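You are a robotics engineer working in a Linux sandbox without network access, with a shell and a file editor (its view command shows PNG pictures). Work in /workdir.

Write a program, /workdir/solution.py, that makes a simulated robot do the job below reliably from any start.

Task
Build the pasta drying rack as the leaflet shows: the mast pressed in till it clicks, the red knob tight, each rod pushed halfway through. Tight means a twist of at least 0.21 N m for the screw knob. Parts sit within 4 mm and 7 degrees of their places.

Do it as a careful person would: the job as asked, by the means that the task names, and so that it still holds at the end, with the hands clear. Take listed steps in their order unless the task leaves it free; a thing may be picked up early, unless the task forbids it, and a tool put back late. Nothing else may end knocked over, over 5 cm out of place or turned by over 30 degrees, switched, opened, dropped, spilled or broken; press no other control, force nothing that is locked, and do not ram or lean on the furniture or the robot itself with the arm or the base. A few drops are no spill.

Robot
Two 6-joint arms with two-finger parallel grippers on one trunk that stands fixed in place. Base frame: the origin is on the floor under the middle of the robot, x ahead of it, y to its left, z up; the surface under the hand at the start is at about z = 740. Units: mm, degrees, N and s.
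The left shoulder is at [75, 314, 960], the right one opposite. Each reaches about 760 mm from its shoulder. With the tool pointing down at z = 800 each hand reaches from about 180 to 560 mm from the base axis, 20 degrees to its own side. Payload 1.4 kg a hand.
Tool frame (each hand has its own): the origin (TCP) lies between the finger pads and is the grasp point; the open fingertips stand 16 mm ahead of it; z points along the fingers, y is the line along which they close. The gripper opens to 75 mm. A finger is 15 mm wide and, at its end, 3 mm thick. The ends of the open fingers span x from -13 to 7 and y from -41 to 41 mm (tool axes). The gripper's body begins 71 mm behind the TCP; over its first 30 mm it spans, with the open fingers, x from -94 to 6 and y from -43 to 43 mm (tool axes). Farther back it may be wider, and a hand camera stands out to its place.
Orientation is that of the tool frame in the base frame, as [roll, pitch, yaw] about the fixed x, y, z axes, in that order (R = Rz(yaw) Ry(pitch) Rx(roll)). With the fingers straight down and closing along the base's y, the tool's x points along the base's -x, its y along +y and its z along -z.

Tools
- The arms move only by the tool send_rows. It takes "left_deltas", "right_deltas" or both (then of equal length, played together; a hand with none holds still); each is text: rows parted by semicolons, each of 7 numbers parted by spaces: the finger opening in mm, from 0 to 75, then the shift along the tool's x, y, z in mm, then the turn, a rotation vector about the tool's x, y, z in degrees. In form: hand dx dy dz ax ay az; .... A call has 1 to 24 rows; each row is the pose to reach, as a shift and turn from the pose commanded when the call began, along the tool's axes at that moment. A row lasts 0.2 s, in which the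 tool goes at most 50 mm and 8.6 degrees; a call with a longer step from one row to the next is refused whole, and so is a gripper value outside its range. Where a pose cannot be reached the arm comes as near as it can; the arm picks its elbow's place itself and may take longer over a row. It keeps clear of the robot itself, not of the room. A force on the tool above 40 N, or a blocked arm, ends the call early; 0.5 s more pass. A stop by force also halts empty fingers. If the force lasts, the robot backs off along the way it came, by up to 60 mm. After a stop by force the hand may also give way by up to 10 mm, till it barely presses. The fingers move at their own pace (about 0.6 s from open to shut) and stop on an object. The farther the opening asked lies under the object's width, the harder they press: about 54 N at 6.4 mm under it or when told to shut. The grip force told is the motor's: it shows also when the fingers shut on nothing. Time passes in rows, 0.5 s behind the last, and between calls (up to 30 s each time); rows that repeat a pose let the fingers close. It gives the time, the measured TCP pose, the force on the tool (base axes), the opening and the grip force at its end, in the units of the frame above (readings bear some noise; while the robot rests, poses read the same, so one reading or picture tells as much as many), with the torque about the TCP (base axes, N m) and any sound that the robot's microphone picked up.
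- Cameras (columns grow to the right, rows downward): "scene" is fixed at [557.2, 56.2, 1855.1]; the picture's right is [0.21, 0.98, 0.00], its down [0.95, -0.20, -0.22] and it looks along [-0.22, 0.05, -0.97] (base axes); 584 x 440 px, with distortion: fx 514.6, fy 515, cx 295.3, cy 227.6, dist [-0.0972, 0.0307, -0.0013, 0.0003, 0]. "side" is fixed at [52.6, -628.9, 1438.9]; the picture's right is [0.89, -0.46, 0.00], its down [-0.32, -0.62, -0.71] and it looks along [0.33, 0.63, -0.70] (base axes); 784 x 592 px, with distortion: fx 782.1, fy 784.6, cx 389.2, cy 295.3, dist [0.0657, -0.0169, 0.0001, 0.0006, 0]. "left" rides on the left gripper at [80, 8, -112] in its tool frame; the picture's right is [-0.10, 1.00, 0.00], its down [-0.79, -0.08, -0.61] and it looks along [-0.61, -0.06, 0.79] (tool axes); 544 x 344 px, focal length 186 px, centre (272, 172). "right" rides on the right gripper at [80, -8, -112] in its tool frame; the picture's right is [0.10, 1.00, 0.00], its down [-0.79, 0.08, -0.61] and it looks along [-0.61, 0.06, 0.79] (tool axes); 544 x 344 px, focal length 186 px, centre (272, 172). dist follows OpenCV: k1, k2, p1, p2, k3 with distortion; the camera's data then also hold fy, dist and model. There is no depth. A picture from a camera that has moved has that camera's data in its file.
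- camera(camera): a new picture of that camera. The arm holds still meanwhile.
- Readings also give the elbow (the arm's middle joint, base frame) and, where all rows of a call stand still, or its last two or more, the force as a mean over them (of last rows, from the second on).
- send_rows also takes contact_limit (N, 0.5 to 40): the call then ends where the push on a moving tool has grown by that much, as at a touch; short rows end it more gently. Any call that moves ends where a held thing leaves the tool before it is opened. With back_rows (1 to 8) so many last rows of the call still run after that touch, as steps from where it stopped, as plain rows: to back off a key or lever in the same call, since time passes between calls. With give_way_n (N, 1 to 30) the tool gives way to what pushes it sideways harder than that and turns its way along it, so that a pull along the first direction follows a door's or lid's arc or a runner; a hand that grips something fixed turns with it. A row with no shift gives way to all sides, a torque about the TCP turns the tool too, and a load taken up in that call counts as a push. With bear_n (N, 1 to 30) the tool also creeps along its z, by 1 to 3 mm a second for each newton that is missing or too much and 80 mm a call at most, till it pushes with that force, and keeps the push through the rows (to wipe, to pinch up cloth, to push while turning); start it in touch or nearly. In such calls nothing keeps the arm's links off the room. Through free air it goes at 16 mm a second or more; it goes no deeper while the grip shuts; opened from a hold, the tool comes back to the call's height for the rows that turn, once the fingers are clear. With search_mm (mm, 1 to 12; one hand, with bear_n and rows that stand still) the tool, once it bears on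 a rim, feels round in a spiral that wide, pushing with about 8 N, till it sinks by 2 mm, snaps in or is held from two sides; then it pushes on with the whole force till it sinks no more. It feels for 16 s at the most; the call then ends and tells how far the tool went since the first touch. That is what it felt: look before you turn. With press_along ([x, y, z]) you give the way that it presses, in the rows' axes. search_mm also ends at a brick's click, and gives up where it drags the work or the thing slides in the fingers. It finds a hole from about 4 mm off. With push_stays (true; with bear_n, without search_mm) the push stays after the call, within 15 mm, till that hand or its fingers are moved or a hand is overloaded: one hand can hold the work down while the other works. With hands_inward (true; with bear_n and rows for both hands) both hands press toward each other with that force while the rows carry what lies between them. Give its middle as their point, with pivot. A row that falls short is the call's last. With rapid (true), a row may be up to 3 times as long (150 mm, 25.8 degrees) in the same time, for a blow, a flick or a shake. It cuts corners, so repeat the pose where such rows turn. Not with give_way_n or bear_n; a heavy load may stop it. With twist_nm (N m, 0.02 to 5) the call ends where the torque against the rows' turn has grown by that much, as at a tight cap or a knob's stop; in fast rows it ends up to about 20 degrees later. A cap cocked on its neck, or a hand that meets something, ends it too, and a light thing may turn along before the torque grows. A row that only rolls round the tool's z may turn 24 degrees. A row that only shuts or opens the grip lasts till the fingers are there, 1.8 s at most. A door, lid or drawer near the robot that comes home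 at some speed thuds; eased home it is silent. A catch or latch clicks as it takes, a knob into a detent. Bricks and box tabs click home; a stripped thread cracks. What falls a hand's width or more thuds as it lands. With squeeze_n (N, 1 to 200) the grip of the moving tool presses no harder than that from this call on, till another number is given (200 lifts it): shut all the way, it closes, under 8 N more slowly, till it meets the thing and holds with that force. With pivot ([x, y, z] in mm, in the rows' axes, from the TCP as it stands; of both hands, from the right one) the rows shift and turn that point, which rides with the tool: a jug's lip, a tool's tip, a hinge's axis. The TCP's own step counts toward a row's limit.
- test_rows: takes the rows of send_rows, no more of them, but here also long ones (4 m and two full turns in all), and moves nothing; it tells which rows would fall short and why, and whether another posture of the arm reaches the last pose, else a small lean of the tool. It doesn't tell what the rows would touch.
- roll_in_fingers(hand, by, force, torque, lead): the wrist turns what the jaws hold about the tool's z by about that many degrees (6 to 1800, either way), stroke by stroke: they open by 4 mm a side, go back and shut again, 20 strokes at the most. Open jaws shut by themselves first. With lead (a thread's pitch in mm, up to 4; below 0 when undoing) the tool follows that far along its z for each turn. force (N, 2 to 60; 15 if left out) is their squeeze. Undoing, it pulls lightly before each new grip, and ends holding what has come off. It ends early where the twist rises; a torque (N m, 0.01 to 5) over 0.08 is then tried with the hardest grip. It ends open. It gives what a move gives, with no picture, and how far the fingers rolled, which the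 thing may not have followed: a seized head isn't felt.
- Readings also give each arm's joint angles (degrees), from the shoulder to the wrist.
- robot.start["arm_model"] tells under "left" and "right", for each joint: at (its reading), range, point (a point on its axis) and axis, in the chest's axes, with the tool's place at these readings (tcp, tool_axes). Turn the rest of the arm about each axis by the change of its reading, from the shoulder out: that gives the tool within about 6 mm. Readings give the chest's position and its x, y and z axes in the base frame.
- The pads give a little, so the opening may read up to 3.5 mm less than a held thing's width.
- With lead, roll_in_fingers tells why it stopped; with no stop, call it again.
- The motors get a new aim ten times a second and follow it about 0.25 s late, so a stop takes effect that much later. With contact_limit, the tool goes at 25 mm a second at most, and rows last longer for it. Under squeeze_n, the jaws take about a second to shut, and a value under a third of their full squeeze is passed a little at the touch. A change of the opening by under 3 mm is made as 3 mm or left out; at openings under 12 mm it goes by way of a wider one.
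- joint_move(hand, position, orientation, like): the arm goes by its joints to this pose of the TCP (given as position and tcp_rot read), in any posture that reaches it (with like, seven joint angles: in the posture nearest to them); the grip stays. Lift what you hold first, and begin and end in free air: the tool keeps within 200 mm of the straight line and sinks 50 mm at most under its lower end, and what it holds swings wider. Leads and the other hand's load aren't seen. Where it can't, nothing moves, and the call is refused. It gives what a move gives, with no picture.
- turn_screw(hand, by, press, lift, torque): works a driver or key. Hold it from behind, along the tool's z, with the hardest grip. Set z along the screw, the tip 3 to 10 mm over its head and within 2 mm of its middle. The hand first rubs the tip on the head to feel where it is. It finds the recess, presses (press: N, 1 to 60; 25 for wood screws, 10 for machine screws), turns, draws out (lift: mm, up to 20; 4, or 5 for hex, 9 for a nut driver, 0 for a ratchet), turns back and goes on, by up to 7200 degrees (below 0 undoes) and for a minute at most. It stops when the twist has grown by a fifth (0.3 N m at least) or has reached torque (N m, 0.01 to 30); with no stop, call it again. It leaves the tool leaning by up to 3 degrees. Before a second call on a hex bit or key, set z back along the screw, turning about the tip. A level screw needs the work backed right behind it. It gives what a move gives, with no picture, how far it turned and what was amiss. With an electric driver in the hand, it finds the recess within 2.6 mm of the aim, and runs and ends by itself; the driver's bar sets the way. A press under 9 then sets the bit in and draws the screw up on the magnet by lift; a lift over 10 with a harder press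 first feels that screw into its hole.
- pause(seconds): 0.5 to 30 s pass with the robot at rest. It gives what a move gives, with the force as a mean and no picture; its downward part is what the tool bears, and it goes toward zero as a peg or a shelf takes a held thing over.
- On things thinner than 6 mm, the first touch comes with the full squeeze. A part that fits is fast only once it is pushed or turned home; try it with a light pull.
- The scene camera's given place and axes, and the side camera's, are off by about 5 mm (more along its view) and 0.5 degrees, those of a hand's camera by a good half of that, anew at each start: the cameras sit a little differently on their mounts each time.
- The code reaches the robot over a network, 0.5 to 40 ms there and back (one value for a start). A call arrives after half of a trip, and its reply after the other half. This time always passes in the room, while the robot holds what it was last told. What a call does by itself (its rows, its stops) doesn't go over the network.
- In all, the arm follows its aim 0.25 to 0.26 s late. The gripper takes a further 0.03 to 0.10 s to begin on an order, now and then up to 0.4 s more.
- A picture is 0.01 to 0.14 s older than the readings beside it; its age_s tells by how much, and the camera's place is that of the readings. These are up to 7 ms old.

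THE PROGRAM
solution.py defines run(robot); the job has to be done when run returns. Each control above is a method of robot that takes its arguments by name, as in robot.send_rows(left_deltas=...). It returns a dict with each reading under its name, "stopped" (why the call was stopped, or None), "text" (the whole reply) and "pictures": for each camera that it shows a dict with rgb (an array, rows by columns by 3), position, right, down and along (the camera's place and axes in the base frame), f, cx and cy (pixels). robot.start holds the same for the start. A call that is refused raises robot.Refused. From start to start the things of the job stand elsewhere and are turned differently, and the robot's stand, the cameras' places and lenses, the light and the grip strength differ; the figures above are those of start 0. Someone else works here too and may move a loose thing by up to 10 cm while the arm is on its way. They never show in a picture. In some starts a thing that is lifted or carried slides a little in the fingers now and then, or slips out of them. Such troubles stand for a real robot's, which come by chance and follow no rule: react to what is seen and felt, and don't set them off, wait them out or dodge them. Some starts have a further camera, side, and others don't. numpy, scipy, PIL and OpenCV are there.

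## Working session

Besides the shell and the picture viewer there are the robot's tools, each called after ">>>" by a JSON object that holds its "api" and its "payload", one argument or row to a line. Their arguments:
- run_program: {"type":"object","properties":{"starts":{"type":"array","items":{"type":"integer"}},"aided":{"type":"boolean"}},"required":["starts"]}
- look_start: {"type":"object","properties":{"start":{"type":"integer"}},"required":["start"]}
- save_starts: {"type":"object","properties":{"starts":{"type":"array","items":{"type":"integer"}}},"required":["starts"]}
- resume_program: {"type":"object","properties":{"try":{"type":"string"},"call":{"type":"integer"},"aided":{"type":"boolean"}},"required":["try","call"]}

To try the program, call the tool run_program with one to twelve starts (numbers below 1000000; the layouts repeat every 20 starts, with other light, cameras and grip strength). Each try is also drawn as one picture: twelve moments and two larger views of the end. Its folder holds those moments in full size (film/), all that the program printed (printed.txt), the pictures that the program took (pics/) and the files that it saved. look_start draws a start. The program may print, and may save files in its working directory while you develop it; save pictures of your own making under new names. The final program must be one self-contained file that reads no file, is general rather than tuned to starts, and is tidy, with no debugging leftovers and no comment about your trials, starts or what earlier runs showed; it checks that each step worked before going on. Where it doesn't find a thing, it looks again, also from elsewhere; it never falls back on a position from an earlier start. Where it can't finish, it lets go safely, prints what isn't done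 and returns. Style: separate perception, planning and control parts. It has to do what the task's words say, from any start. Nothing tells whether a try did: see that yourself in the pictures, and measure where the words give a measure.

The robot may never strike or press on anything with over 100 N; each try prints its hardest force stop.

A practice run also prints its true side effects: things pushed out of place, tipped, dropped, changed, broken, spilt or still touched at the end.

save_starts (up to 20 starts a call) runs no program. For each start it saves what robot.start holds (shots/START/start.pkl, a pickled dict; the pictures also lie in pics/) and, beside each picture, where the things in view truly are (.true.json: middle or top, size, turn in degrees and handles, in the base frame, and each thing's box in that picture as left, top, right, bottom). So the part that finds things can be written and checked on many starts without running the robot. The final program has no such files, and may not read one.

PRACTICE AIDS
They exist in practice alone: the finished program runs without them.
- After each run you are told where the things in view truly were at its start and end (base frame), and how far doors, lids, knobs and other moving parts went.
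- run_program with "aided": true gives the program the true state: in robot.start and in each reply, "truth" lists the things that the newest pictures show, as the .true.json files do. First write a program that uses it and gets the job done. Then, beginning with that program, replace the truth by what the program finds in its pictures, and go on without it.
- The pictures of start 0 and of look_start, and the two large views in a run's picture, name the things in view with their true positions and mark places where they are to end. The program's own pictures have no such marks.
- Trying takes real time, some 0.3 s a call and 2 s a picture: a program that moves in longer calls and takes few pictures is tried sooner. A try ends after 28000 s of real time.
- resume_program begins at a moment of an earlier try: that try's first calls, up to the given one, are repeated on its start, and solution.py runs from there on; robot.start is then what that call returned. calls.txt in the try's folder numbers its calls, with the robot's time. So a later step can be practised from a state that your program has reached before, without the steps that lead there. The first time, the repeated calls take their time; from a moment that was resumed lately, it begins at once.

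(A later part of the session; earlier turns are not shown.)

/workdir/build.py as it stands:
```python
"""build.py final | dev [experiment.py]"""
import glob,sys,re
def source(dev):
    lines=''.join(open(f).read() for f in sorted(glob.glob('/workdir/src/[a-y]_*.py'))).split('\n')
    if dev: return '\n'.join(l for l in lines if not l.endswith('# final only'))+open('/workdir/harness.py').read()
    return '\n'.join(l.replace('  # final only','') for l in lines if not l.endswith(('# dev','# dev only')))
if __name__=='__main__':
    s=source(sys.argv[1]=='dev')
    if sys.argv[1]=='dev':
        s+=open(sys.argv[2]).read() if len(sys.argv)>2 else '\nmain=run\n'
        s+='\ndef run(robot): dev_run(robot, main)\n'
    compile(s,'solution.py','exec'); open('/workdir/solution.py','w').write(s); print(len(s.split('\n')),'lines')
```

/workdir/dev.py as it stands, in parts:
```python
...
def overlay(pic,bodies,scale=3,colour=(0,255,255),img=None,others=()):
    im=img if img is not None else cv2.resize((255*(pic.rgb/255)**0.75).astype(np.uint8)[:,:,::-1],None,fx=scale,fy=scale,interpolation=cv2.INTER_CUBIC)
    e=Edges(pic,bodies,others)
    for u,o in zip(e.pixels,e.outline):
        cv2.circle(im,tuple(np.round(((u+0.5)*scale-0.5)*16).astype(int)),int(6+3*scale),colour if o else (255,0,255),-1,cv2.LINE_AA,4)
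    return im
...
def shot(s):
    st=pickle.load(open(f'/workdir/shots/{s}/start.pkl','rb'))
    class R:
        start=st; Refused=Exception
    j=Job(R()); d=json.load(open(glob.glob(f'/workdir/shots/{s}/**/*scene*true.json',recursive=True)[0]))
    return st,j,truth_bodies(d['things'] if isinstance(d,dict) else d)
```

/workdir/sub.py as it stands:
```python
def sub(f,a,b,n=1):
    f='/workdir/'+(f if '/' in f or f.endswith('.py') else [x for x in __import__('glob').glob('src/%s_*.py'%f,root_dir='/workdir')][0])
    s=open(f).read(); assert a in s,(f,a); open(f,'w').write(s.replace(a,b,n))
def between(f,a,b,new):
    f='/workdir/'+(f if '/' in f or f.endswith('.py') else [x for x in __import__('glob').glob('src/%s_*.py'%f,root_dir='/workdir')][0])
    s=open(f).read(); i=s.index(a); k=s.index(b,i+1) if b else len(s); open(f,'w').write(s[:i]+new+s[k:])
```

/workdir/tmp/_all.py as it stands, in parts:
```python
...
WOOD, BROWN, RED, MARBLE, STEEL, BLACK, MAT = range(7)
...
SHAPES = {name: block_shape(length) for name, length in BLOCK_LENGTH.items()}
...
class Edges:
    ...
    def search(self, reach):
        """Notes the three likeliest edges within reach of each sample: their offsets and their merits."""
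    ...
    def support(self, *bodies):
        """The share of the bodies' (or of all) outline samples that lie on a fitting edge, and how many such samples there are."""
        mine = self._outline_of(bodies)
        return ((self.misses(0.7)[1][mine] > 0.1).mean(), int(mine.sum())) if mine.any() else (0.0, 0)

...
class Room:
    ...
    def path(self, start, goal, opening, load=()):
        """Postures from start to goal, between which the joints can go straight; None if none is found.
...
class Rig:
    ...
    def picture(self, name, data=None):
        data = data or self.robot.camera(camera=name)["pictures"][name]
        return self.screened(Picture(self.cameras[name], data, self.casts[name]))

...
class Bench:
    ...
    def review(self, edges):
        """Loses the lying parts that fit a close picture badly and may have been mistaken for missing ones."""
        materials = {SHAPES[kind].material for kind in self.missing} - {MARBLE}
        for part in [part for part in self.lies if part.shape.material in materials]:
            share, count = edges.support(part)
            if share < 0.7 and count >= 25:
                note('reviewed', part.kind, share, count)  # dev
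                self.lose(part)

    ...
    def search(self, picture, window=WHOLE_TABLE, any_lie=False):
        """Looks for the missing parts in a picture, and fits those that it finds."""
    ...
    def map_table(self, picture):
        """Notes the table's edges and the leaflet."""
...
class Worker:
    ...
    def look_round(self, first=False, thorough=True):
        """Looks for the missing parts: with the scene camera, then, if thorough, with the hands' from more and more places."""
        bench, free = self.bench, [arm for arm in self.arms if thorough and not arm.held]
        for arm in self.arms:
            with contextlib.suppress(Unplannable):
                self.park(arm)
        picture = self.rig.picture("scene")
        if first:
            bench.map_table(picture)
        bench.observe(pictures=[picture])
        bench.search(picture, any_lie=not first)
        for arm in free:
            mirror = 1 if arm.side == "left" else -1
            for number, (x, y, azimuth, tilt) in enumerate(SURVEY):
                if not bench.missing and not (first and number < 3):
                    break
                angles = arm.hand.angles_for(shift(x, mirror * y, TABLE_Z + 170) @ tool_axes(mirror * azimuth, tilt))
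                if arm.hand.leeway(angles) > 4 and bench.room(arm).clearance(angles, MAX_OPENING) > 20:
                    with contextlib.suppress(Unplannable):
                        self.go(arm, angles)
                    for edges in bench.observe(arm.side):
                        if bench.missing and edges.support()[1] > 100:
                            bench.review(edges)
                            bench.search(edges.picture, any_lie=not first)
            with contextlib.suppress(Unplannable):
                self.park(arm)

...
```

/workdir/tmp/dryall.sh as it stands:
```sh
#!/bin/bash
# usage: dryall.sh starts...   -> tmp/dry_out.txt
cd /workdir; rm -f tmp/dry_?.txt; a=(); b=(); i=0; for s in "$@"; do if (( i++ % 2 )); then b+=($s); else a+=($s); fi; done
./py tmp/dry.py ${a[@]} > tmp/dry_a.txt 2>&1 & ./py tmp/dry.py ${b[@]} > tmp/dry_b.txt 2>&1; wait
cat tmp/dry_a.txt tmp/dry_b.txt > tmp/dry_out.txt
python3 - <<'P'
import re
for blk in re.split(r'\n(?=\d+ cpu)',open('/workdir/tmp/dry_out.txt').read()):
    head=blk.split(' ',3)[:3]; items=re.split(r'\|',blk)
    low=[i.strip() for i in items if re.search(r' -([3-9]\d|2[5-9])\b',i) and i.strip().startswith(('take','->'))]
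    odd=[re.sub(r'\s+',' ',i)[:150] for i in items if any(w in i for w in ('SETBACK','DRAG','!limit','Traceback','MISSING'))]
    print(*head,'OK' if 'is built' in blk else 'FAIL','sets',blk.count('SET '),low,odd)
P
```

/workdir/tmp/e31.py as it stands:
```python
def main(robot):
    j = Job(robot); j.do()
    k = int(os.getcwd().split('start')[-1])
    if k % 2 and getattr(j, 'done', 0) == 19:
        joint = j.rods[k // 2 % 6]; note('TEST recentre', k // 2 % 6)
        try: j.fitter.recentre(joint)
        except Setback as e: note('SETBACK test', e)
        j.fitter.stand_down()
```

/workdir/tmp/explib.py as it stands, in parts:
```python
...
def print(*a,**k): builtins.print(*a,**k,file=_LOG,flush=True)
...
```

```bash
cd /workdir && cat > tmp/q6.py <<'EOF'
from dev import *
Dev.pics=False; Dev.level=2
st,j,tr=shot(int(sys.argv[1])); w=j.fitter; b=w.bench
p=w.rig.picture('scene',st['pictures']['scene']); b.map_table(p); b.search(p)
for t in tr: print('true',t.kind,t.middle)
cv2.imwrite('/workdir/tmp/a.png',overlay(p,b.parts,2))
EOF
./py tmp/q6.py 21 | grep "collar\|spacer"; grep -i "collar" runs/027_start67/printed.txt | head -3; grep "found" runs/027_start67/log.txt | head -20; ls runs/027_start67 | head -30
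```

```text
   0    0.0    offer spacer True [352.11 414.01 753.00] [1.00 1.00 1.00 0.94]
   0    0.0    offer spacer True [458.48 -322.08 753.00] [0.94 0.74 0.56 0.63]
   0    0.0    offer spacer True [368.84 -480.02 753.00] [0.83 0.57 0.38 0.51]
   0    0.0    offer spacer True [250.89 -367.17 753.00] [0.82 0.54 0.38 0.50]
   0    0.0    offer collar True [355.97 419.10 744.50] [0.94 1.00 0.50 0.87]
   0    0.0    offer collar True [466.39 -326.36 744.50] [0.85 0.89 0.58 0.66]
   0    0.0    offer collar True [499.97 -31.08 744.50] [0.61 0.98 0.00 0.63]
   0    0.0    offer spacer True [303.29 -274.49 753.00] [0.79 0.35 0.44 0.44]
   0    0.0    offer spacer True [412.67 288.97 753.00] [0.77 0.50 0.38 0.42]
   0    0.0    offer spacer True [516.62 366.71 753.01] [0.76 0.94 1.00 0.88]
   0    0.0    offer collar True [466.93 -326.73 744.50] [0.57 0.92 0.80 0.69]
   0    0.0 found spacer [352.11 414.01 753.00] True
   0    0.0 found spacer [516.62 366.71 753.00] True
   0    0.0 found collar [466.93 -326.73 744.50] True
true spacer [347.00 409.00 753.00]
true spacer [273.00 197.00 753.00]
true collar [515.00 365.00 744.00]
Not done: put the spacer on; put the long block on; put the collar on; set the knob on; tighten the knob; push rod 1 through the short block; push rod 2 through the short block; push rod 1 through the medium block; push rod 2 through the medium block; push rod 1 through the long block; push rod 2 through the long block; see that the rods are halfway through
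   3    6.0 found long block [456.18 338.16 752.00] True
   3    6.0 found medium block [610.72 227.98 752.00] True
   3    6.0 found spacer [355.43 456.92 753.00] True
   3    6.0 found foot [370.33 -41.39 755.00] True
   3    6.0 found rod [361.36 -426.95 757.00] True
   3    6.0 found rod [369.41 -391.98 757.00] True
   3    6.0 found rod [393.67 -286.82 757.00] True
   3    6.0 found mast [331.89 111.56 754.00] True
   3    6.0 found short block [355.35 215.99 752.00] True
   3    6.0 found rod [402.49 -252.08 757.00] True
   3    6.0 found rod [385.56 -321.69 757.00] True
   3    6.0 found knob [211.87 -16.93 753.00] True
   3    6.0 found rod [377.73 -357.26 757.00] True
   3    6.0 found collar [228.43 236.79 744.50] True
 181  303.8 SETBACK at 'put the spacer on': the spacer can't be found  ['attempt', 'stack_up', 'mount', 'fetch', 'find']
 202  339.2 SETBACK at 'put the spacer on': the spacer can't be found  ['attempt', 'stack_up', 'mount', 'fetch', 'find']
 242  408.6 SETBACK at 'put the spacer on': the spacer can't be found  ['attempt', 'stack_up', 'mount', 'fetch', 'find']
 263  443.4 SETBACK at 'put the spacer on': the spacer can't be found  ['attempt', 'stack_up', 'mount', 'fetch', 'find']
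 303  512.7 SETBACK at 'put the spacer on': the spacer can't be found  ['attempt', 'stack_up', 'mount', 'fetch', 'find']
 324  548.3 SETBACK at 'put the spacer on': the spacer can't be found  ['attempt', 'stack_up', 'mount', 'fetch', 'find']
calls.txt
film
film.png
first.txt
fit
log.pkl
log.txt
pics
printed.txt
solution.py
st
state_step01.pkl
state_step02.pkl
state_step03.pkl
state_step04.pkl
state_step05.pkl
state_step06.pkl
state_step07.pkl
traces.pkl
```

View /workdir/tmp/a.png

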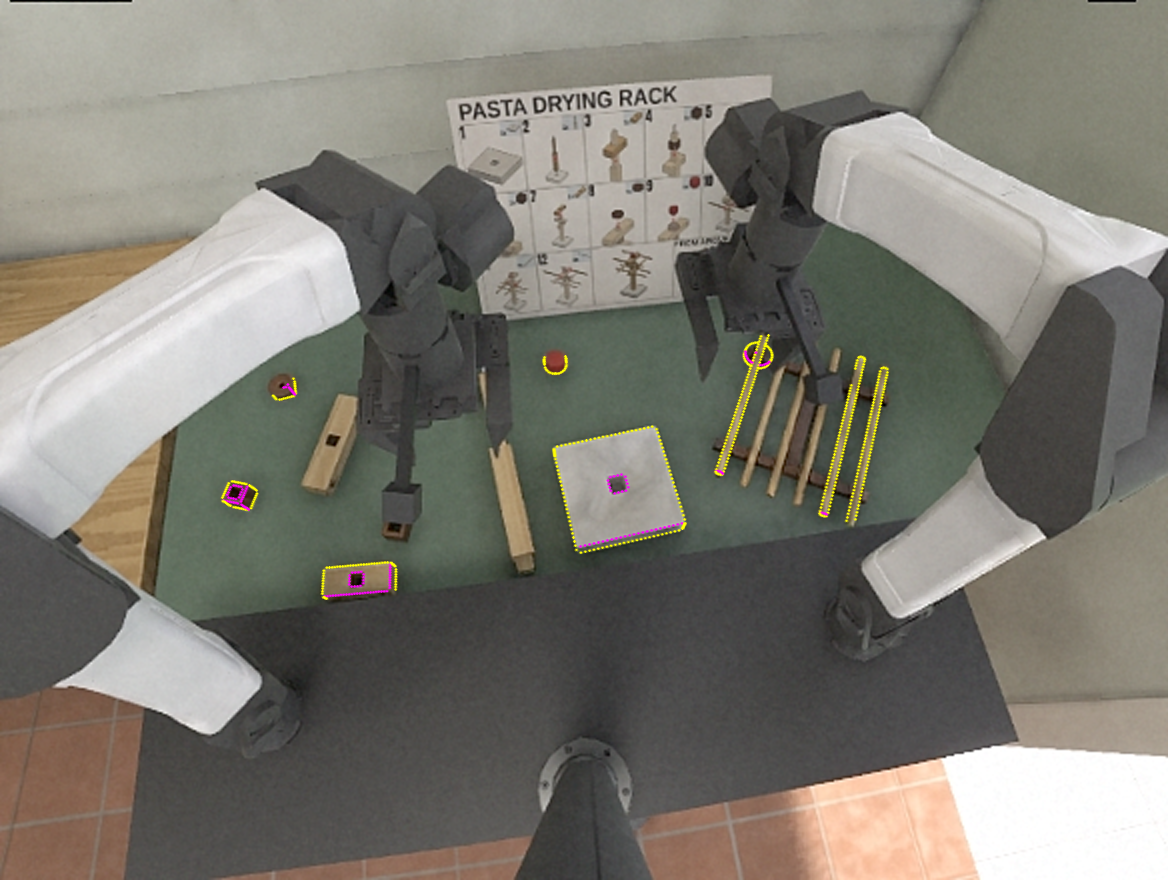

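```bash
cd /workdir && for r in runs/025_* runs/027_*; do echo -n "$r: "; awk '/DONE/{exit} / pic /{for(i=7;i<=NF;i++){split($i,a,"[:/]"); if(a[3]>=20 && a[2]<0.8) printf "%s@%s ",$i,$4}}' $r/log.txt; echo; done | cut -c1-260
```

```text
runs/025_start0: foot:0.61/67@0012_right foot:0.65/95@0014_right 
runs/025_start1: foot:0.68/72@0012_right 
runs/025_start2: 
runs/025_start3: rod:0.79/68@0016_right 
runs/025_start4: 
runs/025_start5: 
runs/027_start66: rod:0.52/31@0012_right rod:0.75/59@0012_right colla:0.00/44@0014_right 
runs/027_start67: colla:0.61/44@0005_left colla:0.44/39@0011_left foot:0.78/112@0018_right foot:0.51/55@0026_right 
runs/027_start68: 
runs/027_start69: rod:0.36/36@0012_right 
runs/027_start70: 
runs/027_start71: 
runs/027_start72: colla:0.77/22@0005_left mast:0.78/69@0014_right 
runs/027_start73: mast:0.79/146@0018_right 
runs/027_start74: mediu:0.75/51@0005_left 
runs/027_start75: mast:0.72/74@0009_left mast:0.76/132@0014_right 
runs/027_start76: rod:0.79/29@0020_right 
runs/027_start77: foot:0.52/61@0012_right foot:0.71/89@0014_right 
```

```bash
cd /workdir && python3 - <<'EOF'
import sys; sys.path.insert(0,'/workdir')
from sub import *
sub('j','''                        if bench.missing and edges.support()[1] > 100:
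                            bench.review(edges)
                            bench.search(edges.picture, any_lie=not first)
''','''                        if edges.support()[1] > 100:
                            bench.review(edges)
                            bench.search(edges.picture, any_lie=not first)
''')
sub('i','''and may have been mistaken for missing ones."""
        materials = {SHAPES[kind].material for kind in self.missing} - {MARBLE}''','''and may have been mistaken: the small brown ones, or for missing ones."""
        materials = {BROWN, *(SHAPES[kind].material for kind in self.missing)} - {MARBLE}''')
EOF
grep -n -B3 -A3 "colla:0.00/44" runs/027_start66/log.txt | cut -c1-160; time tmp/dryall.sh 0 1 2 3 4 5 6 7 8 9 10 11 12 13 14 15 16 17 18 19
```

```text
18-   7   18.9   pic 0007_left sup 1.00/392 
19-   9   22.4   pic 0009_left sup 0.98/424 
20-  12   29.6   pic 0012_right sup 0.93/644 rod:0.52/31 rod:0.75/59
21:  14   32.9   pic 0014_right sup 0.91/582 colla:0.00/44
22-  16   36.5   pic 0016_right sup 1.00/879 
23-  17   40.2 DONE find the parts
24-  17   40.2 STATE step01 call 17
0 cpu 27 OK sets 1 [] []
2 cpu 30 OK sets 1 [] []
4 cpu 32 OK sets 0 [] []
6 cpu 26 OK sets 2 [] []
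8 cpu 30 OK sets 3 ['take spacer l -27'] []
10 cpu 35 OK sets 2 [] []
12 cpu 40 OK sets 4 [] []
14 cpu 26 OK sets 2 [] []
16 cpu 27 OK sets 1 [] []
18 cpu 37 OK sets 3 [] []
1 cpu 30 OK sets 1 [] ['DRAG short block [210.00 246.00] [70.00 -2.00] -31 3']
3 cpu 27 OK sets 1 [] []
5 cpu 49 OK sets 2 [] ['DRAG spacer [746.00 84.00] [-117.00 26.00] -27 3']
7 cpu 40 OK sets 3 [] []
9 cpu 41 OK sets 2 [] []
11 cpu 30 OK sets 3 [] ['DRAG medium block [697.00 266.00] [-102.00 -63.00] -24 0']
13 cpu 30 OK sets 1 [] []
15 cpu 37 OK sets 2 [] []
17 cpu 29 OK sets 2 [] []
19 cpu 18 OK sets 1 [] []
real	5m37.503s
user	10m41.933s
sys	0m2.399s
```

View /workdir/runs/027_start66/fit/0014_right.jpg

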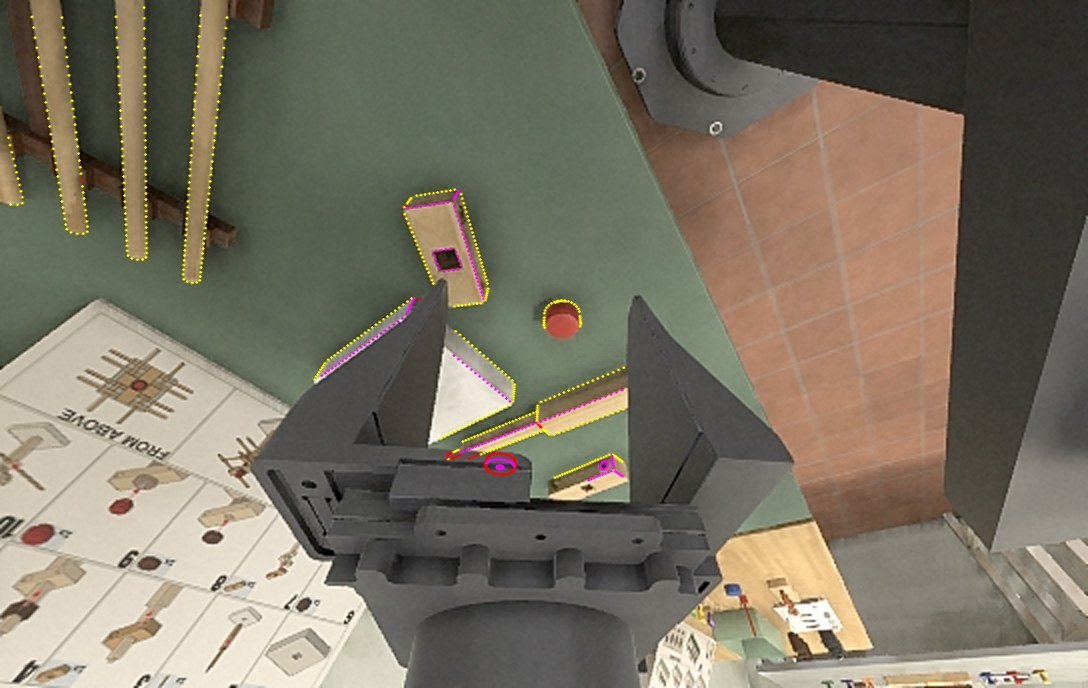

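```bash
cd /workdir && python3 - <<'EOF'
import sys; sys.path.insert(0,'/workdir')
from sub import *
sub('i','if share < 0.7 and count >= 25:','if 0.2 < share < 0.7 and count >= 25:')
EOF
python3 build.py dev tmp/e31.py && python3 -c "import ast;ast.parse(open('solution.py').read())"
```

```text
3160 lines
```

>>> {"api": "run_program", "payload": {
  "starts": [78,79,80,81,82,83,84,85,87,88,93,94]
}}

```text
start 78: the program ran to its end; ended at 1296 s after 847 calls; force stops 0; side effects: none; picture: runs/028_start78/film.png
truly, at the start (base frame, mm): marble foot middle [464.0, -103.0, 755.0], turned -2.0 degrees; short cross block middle [459.0, 103.0, 752.0], turned 171.0 degrees; drying rod middle [477.0, -357.0, 757.0], turned -91.0 degrees; drying rod middle [476.0, -393.0, 757.0], turned -91.0 degrees; square spacer middle [381.0, 137.0, 753.0], turned 177.0 degrees; medium cross block middle [320.0, 313.0, 752.0], turned 153.0 degrees; drying rod middle [475.0, -429.0, 757.0], turned -91.0 degrees; drying rod middle [475.0, -465.0, 757.0], turned -91.0 degrees; square spacer middle [507.0, 191.0, 753.0], turned 24.0 degrees; long cross block middle [287.0, 120.0, 752.0], turned -133.0 degrees; drying rod middle [474.0, -501.0, 757.0], turned -91.0 degrees; drying rod middle [473.0, -537.0, 757.0], turned -91.0 degrees; round collar middle [577.0, 211.0, 744.0], turned 13.0 degrees; rack mast middle [442.0, 6.0, 754.0], turned -92.0 degrees; screw knob middle [351.0, -248.0, 753.0], turned 147.0 degrees; rod rest middle [475.0, -447.0, 749.0], turned -91.0 degrees
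truly, at the end (base frame, mm): marble foot middle [369.0, -4.0, 755.0], turned 0.0 degrees; short cross block middle [369.0, -4.0, 932.0], turned 89.0 degrees; drying rod middle [370.0, 24.0, 931.0], turned 89.0 degrees; drying rod middle [369.0, -32.0, 931.0], turned -91.0 degrees; square spacer middle [369.0, -4.0, 1007.0], turned 177.0 degrees; medium cross block middle [369.0, -4.0, 982.0], turned -2.0 degrees; drying rod middle [372.0, 52.0, 1031.0], turned -93.0 degrees; drying rod middle [365.0, -60.0, 1031.0], turned -93.0 degrees; square spacer middle [369.0, -4.0, 957.0], turned -2.0 degrees; long cross block middle [369.0, -4.0, 1032.0], turned -93.0 degrees; drying rod middle [327.0, -3.0, 981.0], turned -2.0 degrees; drying rod middle [411.0, -5.0, 981.0], turned -2.0 degrees; round collar middle [369.0, -4.0, 1048.0], turned -32.0 degrees; rack mast middle [369.0, -4.0, 910.0], turned 179.0 degrees; screw knob middle [369.0, -4.0, 1066.0], turned 127.0 degrees
The rack is built.

start 79: the program ran to its end; ended at 1170 s after 776 calls; force stops 0; side effects: none; picture: runs/028_start79/film.png
truly, at the start (base frame, mm): marble foot middle [472.0, 31.0, 755.0], turned 170.0 degrees; short cross block middle [254.0, 328.0, 752.0], turned 92.0 degrees; drying rod middle [296.0, -191.0, 757.0], turned -60.0 degrees; drying rod middle [315.0, -222.0, 757.0], turned -60.0 degrees; square spacer middle [434.0, 468.0, 753.0], turned -141.0 degrees; medium cross block middle [351.0, 313.0, 752.0], turned -9.0 degrees; drying rod middle [333.0, -253.0, 757.0], turned -60.0 degrees; drying rod middle [351.0, -285.0, 757.0], turned -60.0 degrees; square spacer middle [349.0, 414.0, 753.0], turned -142.0 degrees; long cross block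 middle [331.0, 77.0, 752.0], turned -73.0 degrees; drying rod middle [369.0, -316.0, 757.0], turned -60.0 degrees; drying rod middle [387.0, -347.0, 757.0], turned -60.0 degrees; round collar middle [536.0, 352.0, 744.0], turned -123.0 degrees; rack mast middle [326.0, 192.0, 754.0], turned -93.0 degrees; screw knob middle [241.0, -64.0, 753.0], turned 41.0 degrees; rod rest middle [342.0, -269.0, 749.0], turned -60.0 degrees
truly, at the end (base frame, mm): marble foot middle [355.0, 25.0, 755.0], turned 176.0 degrees; short cross block middle [355.0, 25.0, 932.0], turned 86.0 degrees; drying rod middle [350.0, -31.0, 1031.0], turned -94.0 degrees; drying rod middle [396.0, 22.0, 981.0], turned 176.0 degrees; square spacer middle [355.0, 25.0, 957.0], turned 177.0 degrees; medium cross block middle [354.0, 25.0, 982.0], turned -4.0 degrees; drying rod middle [356.0, 53.0, 931.0], turned -94.0 degrees; drying rod middle [358.0, 81.0, 1031.0], turned 86.0 degrees; square spacer middle [355.0, 24.0, 1007.0], turned -94.0 degrees; long cross block middle [355.0, 25.0, 1032.0], turned -94.0 degrees; drying rod middle [313.0, 29.0, 981.0], turned -4.0 degrees; drying rod middle [354.0, -3.0, 931.0], turned -94.0 degrees; round collar middle [355.0, 25.0, 1048.0], turned 158.0 degrees; rack mast middle [355.0, 25.0, 910.0], turned 176.0 degrees; screw knob middle [355.0, 25.0, 1066.0], turned -39.0 degrees; rod rest middle [342.0, -269.0, 749.0], turned -60.0 degrees
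The rack is built.

start 80: the program ran to its end; ended at 1322 s after 823 calls; force stops 0; side effects: none; picture: runs/028_start80/film.png
truly, at the start (base frame, mm): marble foot middle [339.0, 57.0, 755.0], turned -92.0 degrees; short cross block middle [257.0, 535.0, 752.0], turned -126.0 degrees; drying rod middle [365.0, -129.0, 757.0], turned -85.0 degrees; drying rod middle [368.0, -164.0, 757.0], turned -85.0 degrees; square spacer middle [593.0, 291.0, 753.0], turned -112.0 degrees; medium cross block middle [478.0, 370.0, 752.0], turned -177.0 degrees; drying rod middle [372.0, -200.0, 757.0], turned -85.0 degrees; drying rod middle [375.0, -236.0, 757.0], turned -85.0 degrees; square spacer middle [336.0, 441.0, 753.0], turned 122.0 degrees; long cross block middle [297.0, 297.0, 752.0], turned -51.0 degrees; drying rod middle [378.0, -272.0, 757.0], turned -85.0 degrees; drying rod middle [382.0, -308.0, 757.0], turned -85.0 degrees; round collar middle [601.0, 411.0, 744.0], turned 123.0 degrees; rack mast middle [364.0, 180.0, 754.0], turned -83.0 degrees; screw knob middle [505.0, -12.0, 753.0], turned 36.0 degrees; rod rest middle [373.0, -218.0, 749.0], turned -85.0 degrees
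truly, at the end (base frame, mm): marble foot middle [452.0, 142.0, 755.0], turned 152.0 degrees; short cross block middle [452.0, 142.0, 932.0], turned 151.0 degrees; drying rod middle [477.0, 128.0, 931.0], turned 151.0 degrees; drying rod middle [472.0, 180.0, 981.0], turned -118.0 degrees; square spacer middle [452.0, 142.0, 957.0], turned -119.0 degrees; medium cross block middle [452.0, 142.0, 982.0], turned 62.0 degrees; drying rod middle [403.0, 169.0, 1031.0], turned -30.0 degrees; drying rod middle [500.0, 114.0, 1031.0], turned -30.0 degrees; square spacer middle [452.0, 142.0, 1007.0], turned 151.0 degrees; long cross block middle [452.0, 142.0, 1032.0], turned -30.0 degrees; drying rod middle [433.0, 105.0, 981.0], turned -118.0 degrees; drying rod middle [427.0, 155.0, 931.0], turned -29.0 degrees; round collar middle [452.0, 143.0, 1048.0], turned 75.0 degrees; rack mast middle [452.0, 142.0, 910.0], turned 62.0 degrees; screw knob middle [452.0, 142.0, 1066.0], turned 13.0 degrees; rod rest middle [373.0, -218.0, 749.0], turned -85.0 degrees
The rack is built.

start 81: the program ran to its end; ended at 1311 s after 841 calls; force stops 0; side effects: none; picture: runs/028_start81/film.png
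truly, at the start (base frame, mm): marble foot middle [286.0, -90.0, 755.0], turned 95.0 degrees; short cross block middle [210.0, 246.0, 752.0], turned 88.0 degrees; drying rod middle [395.0, -290.0, 757.0], turned -120.0 degrees; drying rod middle [376.0, -321.0, 757.0], turned -120.0 degrees; square spacer middle [347.0, 409.0, 753.0], turned 72.0 degrees; medium cross block middle [551.0, 155.0, 752.0], turned 178.0 degrees; drying rod middle [358.0, -352.0, 757.0], turned -120.0 degrees; drying rod middle [340.0, -383.0, 757.0], turned -120.0 degrees; square spacer middle [273.0, 197.0, 753.0], turned -105.0 degrees; long cross block middle [406.0, 280.0, 752.0], turned 160.0 degrees; drying rod middle [322.0, -414.0, 757.0], turned -120.0 degrees; drying rod middle [303.0, -445.0, 757.0], turned -120.0 degrees; round collar middle [515.0, 365.0, 744.0], turned -130.0 degrees; rack mast middle [352.0, 54.0, 754.0], turned -84.0 degrees; screw knob middle [490.0, -34.0, 753.0], turned -119.0 degrees; rod rest middle [349.0, -367.0, 749.0], turned -120.0 degrees
truly, at the end (base frame, mm): marble foot middle [345.0, 15.0, 755.0], turned 88.0 degrees; short cross block middle [344.0, 15.0, 932.0], turned 88.0 degrees; drying rod middle [346.0, 43.0, 931.0], turned -92.0 degrees; drying rod middle [343.0, -13.0, 931.0], turned -92.0 degrees; square spacer middle [344.0, 15.0, 957.0], turned -1.0 degrees; medium cross block middle [344.0, 15.0, 982.0], turned 178.0 degrees; drying rod middle [340.0, -41.0, 1031.0], turned -95.0 degrees; drying rod middle [349.0, 71.0, 1031.0], turned 85.0 degrees; square spacer middle [344.0, 15.0, 1007.0], turned -94.0 degrees; long cross block middle [345.0, 15.0, 1031.0], turned 85.0 degrees; drying rod middle [302.0, 18.0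, 981.0], turned -2.0 degrees; drying rod middle [387.0, 13.0, 981.0], turned 178.0 degrees; round collar middle [345.0, 15.0, 1048.0], turned 91.0 degrees; rack mast middle [345.0, 15.0, 910.0], turned 179.0 degrees; screw knob middle [345.0, 15.0, 1065.0], turned 27.0 degrees; rod rest middle [349.0, -367.0, 749.0], turned -120.0 degrees
The rack is built.

start 82: the program ran to its end; ended at 1332 s after 842 calls; force stops 0; side effects: none; picture: runs/028_start82/film.png
truly, at the start (base frame, mm): marble foot middle [421.0, -57.0, 755.0], turned 72.0 degrees; short cross block middle [305.0, 349.0, 752.0], turned -69.0 degrees; drying rod middle [375.0, -229.0, 757.0], turned -88.0 degrees; drying rod middle [376.0, -265.0, 757.0], turned -88.0 degrees; square spacer middle [196.0, 295.0, 753.0], turned 179.0 degrees; medium cross block middle [510.0, 209.0, 752.0], turned -163.0 degrees; drying rod middle [377.0, -301.0, 757.0], turned -88.0 degrees; drying rod middle [378.0, -337.0, 757.0], turned -88.0 degrees; square spacer middle [491.0, 376.0, 753.0], turned -131.0 degrees; long cross block middle [335.0, 180.0, 752.0], turned -145.0 degrees; drying rod middle [379.0, -373.0, 757.0], turned -88.0 degrees; drying rod middle [380.0, -409.0, 757.0], turned -88.0 degrees; round collar middle [335.0, 456.0, 744.0], turned 146.0 degrees; rack mast middle [386.0, 86.0, 754.0], turned -92.0 degrees; screw knob middle [284.0, -158.0, 753.0], turned -51.0 degrees; rod rest middle [378.0, -319.0, 749.0], turned -88.0 degrees
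truly, at the end (base frame, mm): marble foot middle [364.0, 19.0, 755.0], turned 87.0 degrees; short cross block middle [364.0, 19.0, 932.0], turned -94.0 degrees; drying rod middle [366.0, 47.0, 931.0], turned -94.0 degrees; drying rod middle [322.0, 23.0, 981.0], turned -5.0 degrees; square spacer middle [364.0, 19.0, 1007.0], turned 175.0 degrees; medium cross block middle [364.0, 19.0, 982.0], turned 175.0 degrees; drying rod middle [357.0, -37.0, 1031.0], turned 84.0 degrees; drying rod middle [370.0, 75.0, 1031.0], turned 84.0 degrees; square spacer middle [364.0, 19.0, 957.0], turned -94.0 degrees; long cross block middle [364.0, 19.0, 1032.0], turned -96.0 degrees; drying rod middle [406.0, 15.0, 981.0], turned -5.0 degrees; drying rod middle [362.0, -9.0, 931.0], turned -94.0 degrees; round collar middle [364.0, 19.0, 1048.0], turned -33.0 degrees; rack mast middle [364.0, 19.0, 910.0], turned 177.0 degrees; screw knob middle [364.0, 19.0, 1066.0], turned -41.0 degrees; rod rest middle [378.0, -320.0, 749.0], turned -89.0 degrees
The rack is built.

start 83: the program ran to its end; ended at 1325 s after 852 calls; force stops 0; side effects: none; picture: runs/028_start83/film.png
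truly, at the start (base frame, mm): marble foot middle [559.0, -19.0, 755.0], turned 107.0 degrees; short cross block middle [528.0, 462.0, 752.0], turned 162.0 degrees; drying rod middle [417.0, -178.0, 757.0], turned -89.0 degrees; drying rod middle [418.0, -214.0, 757.0], turned -89.0 degrees; square spacer middle [304.0, 256.0, 753.0], turned -21.0 degrees; medium cross block middle [580.0, 213.0, 752.0], turned 36.0 degrees; drying rod middle [418.0, -250.0, 757.0], turned -89.0 degrees; drying rod middle [419.0, -286.0, 757.0], turned -89.0 degrees; square spacer middle [342.0, 388.0, 753.0], turned 108.0 degrees; long cross block middle [376.0, 246.0, 752.0], turned -79.0 degrees; drying rod middle [420.0, -322.0, 757.0], turned -89.0 degrees; drying rod middle [421.0, -358.0, 757.0], turned -89.0 degrees; round collar middle [476.0, 332.0, 744.0], turned 60.0 degrees; rack mast middle [465.0, 114.0, 754.0], turned -91.0 degrees; screw knob middle [389.0, -7.0, 753.0], turned -116.0 degrees; rod rest middle [419.0, -268.0, 749.0], turned -89.0 degrees
truly, at the end (base frame, mm): marble foot middle [370.0, 47.0, 755.0], turned 91.0 degrees; short cross block middle [370.0, 46.0, 932.0], turned 91.0 degrees; drying rod middle [369.0, 75.0, 931.0], turned -89.0 degrees; drying rod middle [370.0, 19.0, 931.0], turned -89.0 degrees; square spacer middle [370.0, 47.0, 957.0], turned -88.0 degrees; medium cross block middle [370.0, 47.0, 982.0], turned 0.0 degrees; drying rod middle [368.0, -9.0, 1031.0], turned -92.0 degrees; drying rod middle [373.0, 103.0, 1031.0], turned -92.0 degrees; square spacer middle [370.0, 47.0, 1007.0], turned -91.0 degrees; long cross block middle [370.0, 47.0, 1031.0], turned -92.0 degrees; drying rod middle [328.0, 46.0, 981.0],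 turned 0.0 degrees; drying rod middle [412.0, 46.0, 981.0], turned 0.0 degrees; round collar middle [370.0, 47.0, 1048.0], turned -46.0 degrees; rack mast middle [370.0, 47.0, 910.0], turned -89.0 degrees; screw knob middle [370.0, 47.0, 1065.0], turned 32.0 degrees; rod rest middle [419.0, -268.0, 749.0], turned -89.0 degrees
The rack is built.

start 84: the program ran to its end; ended at 1279 s after 813 calls; force stops 0; side effects: none; picture: runs/028_start84/film.png
truly, at the start (base frame, mm): marble foot middle [421.0, 24.0, 755.0], turned -82.0 degrees; short cross block middle [393.0, 246.0, 752.0], turned 158.0 degrees; drying rod middle [474.0, -134.0, 757.0], turned -80.0 degrees; drying rod middle [480.0, -170.0, 757.0], turned -80.0 degrees; square spacer middle [595.0, 337.0, 753.0], turned -145.0 degrees; medium cross block middle [489.0, 270.0, 752.0], turned 71.0 degrees; drying rod middle [487.0, -205.0, 757.0], turned -80.0 degrees; drying rod middle [494.0, -241.0, 757.0], turned -80.0 degrees; square spacer middle [530.0, 519.0, 753.0], turned -140.0 degrees; long cross block middle [361.0, 388.0, 752.0], turned 41.0 degrees; drying rod middle [500.0, -276.0, 757.0], turned -80.0 degrees; drying rod middle [507.0, -311.0, 757.0], turned -80.0 degrees; round collar middle [632.0, 236.0, 744.0], turned 12.0 degrees; rack mast middle [464.0, 152.0, 754.0], turned -90.0 degrees; screw knob middle [297.0, 271.0, 753.0], turned 49.0 degrees; rod rest middle [490.0, -223.0, 749.0], turned -80.0 degrees
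truly, at the end (base frame, mm): marble foot middle [378.0, 48.0, 755.0], turned -84.0 degrees; short cross block middle [378.0, 48.0, 932.0], turned 95.0 degrees; drying rod middle [377.0, 75.0, 931.0], turned -85.0 degrees; drying rod middle [336.0, 45.0, 981.0], turned 4.0 degrees; square spacer middle [378.0, 48.0, 957.0], turned -85.0 degrees; medium cross block middle [378.0, 48.0, 982.0], turned 4.0 degrees; drying rod middle [380.0, -8.0, 1031.0], turned -88.0 degrees; drying rod middle [377.0, 104.0, 1031.0], turned -88.0 degrees; square spacer middle [378.0, 48.0, 1007.0], turned -176.0 degrees; long cross block middle [378.0, 48.0, 1031.0], turned -88.0 degrees; drying rod middle [381.0, 20.0, 931.0], turned -85.0 degrees; drying rod middle [420.0, 50.0, 981.0], turned 4.0 degrees; round collar middle [378.0, 48.0, 1048.0], turned -55.0 degrees; rack mast middle [378.0, 48.0, 910.0], turned -85.0 degrees; screw knob middle [378.0, 48.0, 1065.0], turned -160.0 degrees
The rack is built.

start 85: the program ran to its end; ended at 1425 s after 918 calls; force stops 0; side effects: none; picture: runs/028_start85/film.png
truly, at the start (base frame, mm): marble foot middle [499.0, -106.0, 755.0], turned -26.0 degrees; short cross block middle [662.0, -10.0, 752.0], turned 20.0 degrees; drying rod middle [526.0, -310.0, 757.0], turned -111.0 degrees; drying rod middle [513.0, -344.0, 757.0], turned -111.0 degrees; square spacer middle [746.0, 84.0, 753.0], turned 55.0 degrees; medium cross block middle [598.0, 425.0, 752.0], turned 1.0 degrees; drying rod middle [500.0, -377.0, 757.0], turned -111.0 degrees; drying rod middle [487.0, -411.0, 757.0], turned -111.0 degrees; square spacer middle [502.0, 300.0, 753.0], turned -173.0 degrees; long cross block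 middle [558.0, 220.0, 752.0], turned 91.0 degrees; drying rod middle [474.0, -444.0, 757.0], turned -111.0 degrees; drying rod middle [461.0, -478.0, 757.0], turned -111.0 degrees; round collar middle [626.0, 167.0, 744.0], turned -166.0 degrees; rack mast middle [542.0, 78.0, 754.0], turned -91.0 degrees; screw knob middle [695.0, -159.0, 753.0], turned 162.0 degrees; rod rest middle [493.0, -394.0, 749.0], turned -111.0 degrees
truly, at the end (base frame, mm): marble foot middle [384.0, 48.0, 755.0], turned 2.0 degrees; short cross block middle [384.0, 48.0, 932.0], turned 92.0 degrees; drying rod middle [384.0, 76.0, 931.0], turned -89.0 degrees; drying rod middle [426.0, 48.0, 981.0], turned 0.0 degrees; square spacer middle [384.0, 47.0, 1007.0], turned -90.0 degrees; medium cross block middle [384.0, 48.0, 982.0], turned 0.0 degrees; drying rod middle [383.0, -8.0, 1031.0], turned -91.0 degrees; drying rod middle [385.0, 104.0, 1031.0], turned -91.0 degrees; square spacer middle [384.0, 48.0, 957.0], turned -179.0 degrees; long cross block middle [384.0, 48.0, 1031.0], turned 89.0 degrees; drying rod middle [343.0, 48.0, 981.0], turned 0.0 degrees; drying rod middle [385.0, 20.0, 931.0], turned -88.0 degrees; round collar middle [385.0, 48.0, 1048.0], turned 155.0 degrees; rack mast middle [384.0, 48.0, 910.0], turned -88.0 degrees; screw knob middle [384.0, 48.0, 1065.0], turned 24.0 degrees; rod rest middle [493.0, -394.0, 749.0], turned -111.0 degrees
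The rack is built.

start 87: the program ran to its end; ended at 1454 s after 934 calls; force stops 0; side effects: none; picture: runs/028_start87/film.png
truly, at the start (base frame, mm): marble foot middle [381.0, -48.0, 755.0], turned -178.0 degrees; short cross block middle [363.0, 208.0, 752.0], turned -4.0 degrees; drying rod middle [415.0, -260.0, 757.0], turned -103.0 degrees; drying rod middle [407.0, -295.0, 757.0], turned -103.0 degrees; square spacer middle [360.0, 448.0, 753.0], turned -85.0 degrees; medium cross block middle [618.0, 222.0, 752.0], turned 12.0 degrees; drying rod middle [399.0, -330.0, 757.0], turned -103.0 degrees; drying rod middle [391.0, -365.0, 757.0], turned -103.0 degrees; square spacer middle [240.0, 226.0, 753.0], turned 127.0 degrees; long cross block middle [464.0, 329.0, 752.0], turned 4.0 degrees; drying rod middle [383.0, -400.0, 757.0], turned -103.0 degrees; drying rod middle [375.0, -436.0, 757.0], turned -103.0 degrees; round collar middle [258.0, 304.0, 744.0], turned 16.0 degrees; rack mast middle [341.0, 104.0, 754.0], turned -96.0 degrees; screw knob middle [221.0, -27.0, 753.0], turned -45.0 degrees; rod rest middle [395.0, -348.0, 749.0], turned -103.0 degrees
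truly, at the end (base frame, mm): marble foot middle [357.0, 14.0, 755.0], turned 179.0 degrees; short cross block middle [356.0, 14.0, 932.0], turned 89.0 degrees; drying rod middle [356.0, 42.0, 931.0], turned -91.0 degrees; drying rod middle [315.0, 15.0, 981.0], turned -1.0 degrees; square spacer middle [356.0, 13.0, 957.0], turned 179.0 degrees; medium cross block middle [357.0, 14.0, 982.0], turned -1.0 degrees; drying rod middle [358.0, 70.0, 1031.0], turned 88.0 degrees; drying rod middle [356.0, -42.0, 1031.0], turned -92.0 degrees; square spacer middle [357.0, 14.0, 1007.0], turned -91.0 degrees; long cross block middle [357.0, 14.0, 1032.0], turned -92.0 degrees; drying rod middle [399.0, 15.0, 981.0], turned -1.0 degrees; drying rod middle [356.0, -14.0, 931.0], turned -90.0 degrees; round collar middle [357.0, 14.0, 1048.0], turned -42.0 degrees; rack mast middle [357.0, 14.0, 910.0], turned -91.0 degrees; screw knob middle [357.0, 14.0, 1066.0], turned -123.0 degrees; rod rest middle [395.0, -348.0, 749.0], turned -103.0 degrees
The rack is built.

start 88: the program ran to its end; ended at 1341 s after 962 calls; force stops 0; side effects: none; picture: runs/028_start88/film.png
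truly, at the start (base frame, mm): marble foot middle [447.0, 33.0, 755.0], turned 106.0 degrees; short cross block middle [540.0, 393.0, 752.0], turned -50.0 degrees; drying rod middle [372.0, -104.0, 757.0], turned -80.0 degrees; drying rod middle [379.0, -139.0, 757.0], turned -80.0 degrees; square spacer middle [197.0, 327.0, 753.0], turned -23.0 degrees; medium cross block middle [419.0, 325.0, 752.0], turned 14.0 degrees; drying rod middle [385.0, -174.0, 757.0], turned -80.0 degrees; drying rod middle [392.0, -210.0, 757.0], turned -80.0 degrees; square spacer middle [622.0, 208.0, 753.0], turned 93.0 degrees; long cross block middle [271.0, 299.0, 752.0], turned -99.0 degrees; drying rod middle [399.0, -245.0, 757.0], turned -80.0 degrees; drying rod middle [405.0, -281.0, 757.0], turned -80.0 degrees; round collar middle [347.0, 460.0, 744.0], turned -110.0 degrees; rack mast middle [354.0, 162.0, 754.0], turned -94.0 degrees; screw knob middle [278.0, -10.0, 753.0], turned 138.0 degrees; rod rest middle [389.0, -192.0, 749.0], turned -80.0 degrees
truly, at the end (base frame, mm): marble foot middle [366.0, 48.0, 755.0], turned 91.0 degrees; short cross block middle [367.0, 49.0, 932.0], turned -89.0 degrees; drying rod middle [367.0, 76.0, 931.0], turned 91.0 degrees; drying rod middle [408.0, 48.0, 981.0], turned 179.0 degrees; square spacer middle [366.0, 48.0, 1007.0], turned -2.0 degrees; medium cross block middle [366.0, 48.0, 982.0], turned -1.0 degrees; drying rod middle [364.0, -8.0, 1031.0], turned -92.0 degrees; drying rod middle [367.0, 104.0, 1031.0], turned -92.0 degrees; square spacer middle [366.0, 48.0, 957.0], turned 0.0 degrees; long cross block middle [366.0, 48.0, 1032.0], turned 88.0 degrees; drying rod middle [367.0, 21.0, 931.0], turned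 -89.0 degrees; drying rod middle [324.0, 46.0, 981.0], turned -1.0 degrees; round collar middle [366.0, 48.0, 1048.0], turned -115.0 degrees; rack mast middle [366.0, 48.0, 910.0], turned -89.0 degrees; screw knob middle [366.0, 48.0, 1066.0], turned 130.0 degrees; rod rest middle [388.0, -192.0, 749.0], turned -80.0 degrees
The rack is built.

start 93: the program ran to its end; ended at 1249 s after 831 calls; force stops 0; side effects: none; picture: runs/028_start93/film.png
truly, at the start (base frame, mm): marble foot middle [375.0, -97.0, 755.0], turned -5.0 degrees; short cross block middle [388.0, 128.0, 752.0], turned -77.0 degrees; drying rod middle [337.0, -303.0, 757.0], turned -62.0 degrees; drying rod middle [354.0, -335.0, 757.0], turned -62.0 degrees; square spacer middle [336.0, 279.0, 753.0], turned -144.0 degrees; medium cross block middle [223.0, 156.0, 752.0], turned 67.0 degrees; drying rod middle [370.0, -366.0, 757.0], turned -62.0 degrees; drying rod middle [387.0, -398.0, 757.0], turned -62.0 degrees; square spacer middle [573.0, 219.0, 753.0], turned -144.0 degrees; long cross block middle [320.0, 390.0, 752.0], turned -77.0 degrees; drying rod middle [404.0, -430.0, 757.0], turned -62.0 degrees; drying rod middle [421.0, -462.0, 757.0], turned -62.0 degrees; round collar middle [471.0, 138.0, 744.0], turned -22.0 degrees; rack mast middle [394.0, 19.0, 754.0], turned -88.0 degrees; screw knob middle [245.0, -177.0, 753.0], turned 21.0 degrees; rod rest middle [379.0, -382.0, 749.0], turned -62.0 degrees
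truly, at the end (base frame, mm): marble foot middle [332.0, -30.0, 755.0], turned -8.0 degrees; short cross block middle [332.0, -29.0, 932.0], turned -99.0 degrees; drying rod middle [342.0, 25.0, 1031.0], turned 79.0 degrees; drying rod middle [321.0, -85.0, 1031.0], turned -101.0 degrees; square spacer middle [332.0, -30.0, 1007.0], turned -101.0 degrees; medium cross block middle [331.0, -30.0, 982.0], turned -10.0 degrees; drying rod middle [328.0, -57.0, 931.0], turned -99.0 degrees; drying rod middle [337.0, -2.0, 931.0], turned -99.0 degrees; square spacer middle [332.0, -30.0, 957.0], turned 171.0 degrees; long cross block middle [332.0, -30.0, 1032.0], turned 79.0 degrees; drying rod middle [290.0, -23.0, 981.0], turned -10.0 degrees; drying rod middle [373.0, -36.0, 981.0], turned -10.0 degrees; round collar middle [332.0, -30.0, 1048.0], turned -99.0 degrees; rack mast middle [332.0, -30.0, 910.0], turned -98.0 degrees; screw knob middle [332.0, -30.0, 1066.0], turned -66.0 degrees; rod rest middle [379.0, -382.0, 749.0], turned -62.0 degrees
The rack is built.

start 94: the program ran to its end; ended at 1333 s after 878 calls; force stops 0; side effects: none; picture: runs/028_start94/film.png
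truly, at the start (base frame, mm): marble foot middle [364.0, 63.0, 755.0], turned 10.0 degrees; short cross block middle [383.0, 373.0, 752.0], turned -130.0 degrees; drying rod middle [341.0, -126.0, 757.0], turned -71.0 degrees; drying rod middle [353.0, -160.0, 757.0], turned -71.0 degrees; square spacer middle [411.0, 243.0, 753.0], turned -54.0 degrees; medium cross block middle [524.0, 392.0, 752.0], turned 158.0 degrees; drying rod middle [365.0, -194.0, 757.0], turned -71.0 degrees; drying rod middle [377.0, -228.0, 757.0], turned -71.0 degrees; square spacer middle [221.0, 413.0, 753.0], turned 86.0 degrees; long cross block middle [275.0, 303.0, 752.0], turned -101.0 degrees; drying rod middle [388.0, -262.0, 757.0], turned -71.0 degrees; drying rod middle [400.0, -296.0, 757.0], turned -71.0 degrees; round collar middle [289.0, 575.0, 744.0], turned 171.0 degrees; rack mast middle [329.0, 186.0, 754.0], turned -92.0 degrees; screw knob middle [194.0, -6.0, 753.0], turned -100.0 degrees; rod rest middle [371.0, -211.0, 749.0], turned -71.0 degrees
truly, at the end (base frame, mm): marble foot middle [372.0, 52.0, 755.0], turned 0.0 degrees; short cross block middle [372.0, 52.0, 932.0], turned 91.0 degrees; drying rod middle [372.0, 80.0, 931.0], turned -89.0 degrees; drying rod middle [414.0, 52.0, 981.0], turned -179.0 degrees; square spacer middle [372.0, 52.0, 957.0], turned -90.0 degrees; medium cross block middle [372.0, 52.0, 982.0], turned -179.0 degrees; drying rod middle [372.0, -4.0, 1031.0], turned -89.0 degrees; drying rod middle [371.0, 108.0, 1031.0], turned -89.0 degrees; square spacer middle [372.0, 52.0, 1007.0], turned 1.0 degrees; long cross block middle [372.0, 52.0, 1032.0], turned 91.0 degrees; drying rod middle [330.0, 52.0, 981.0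], turned 1.0 degrees; drying rod middle [371.0, 24.0, 931.0], turned -89.0 degrees; round collar middle [372.0, 52.0, 1048.0], turned 7.0 degrees; rack mast middle [372.0, 52.0, 910.0], turned -90.0 degrees; screw knob middle [372.0, 52.0, 1066.0], turned -112.0 degrees; rod rest middle [371.0, -213.0, 749.0], turned -71.0 degrees
The rack is built.
```

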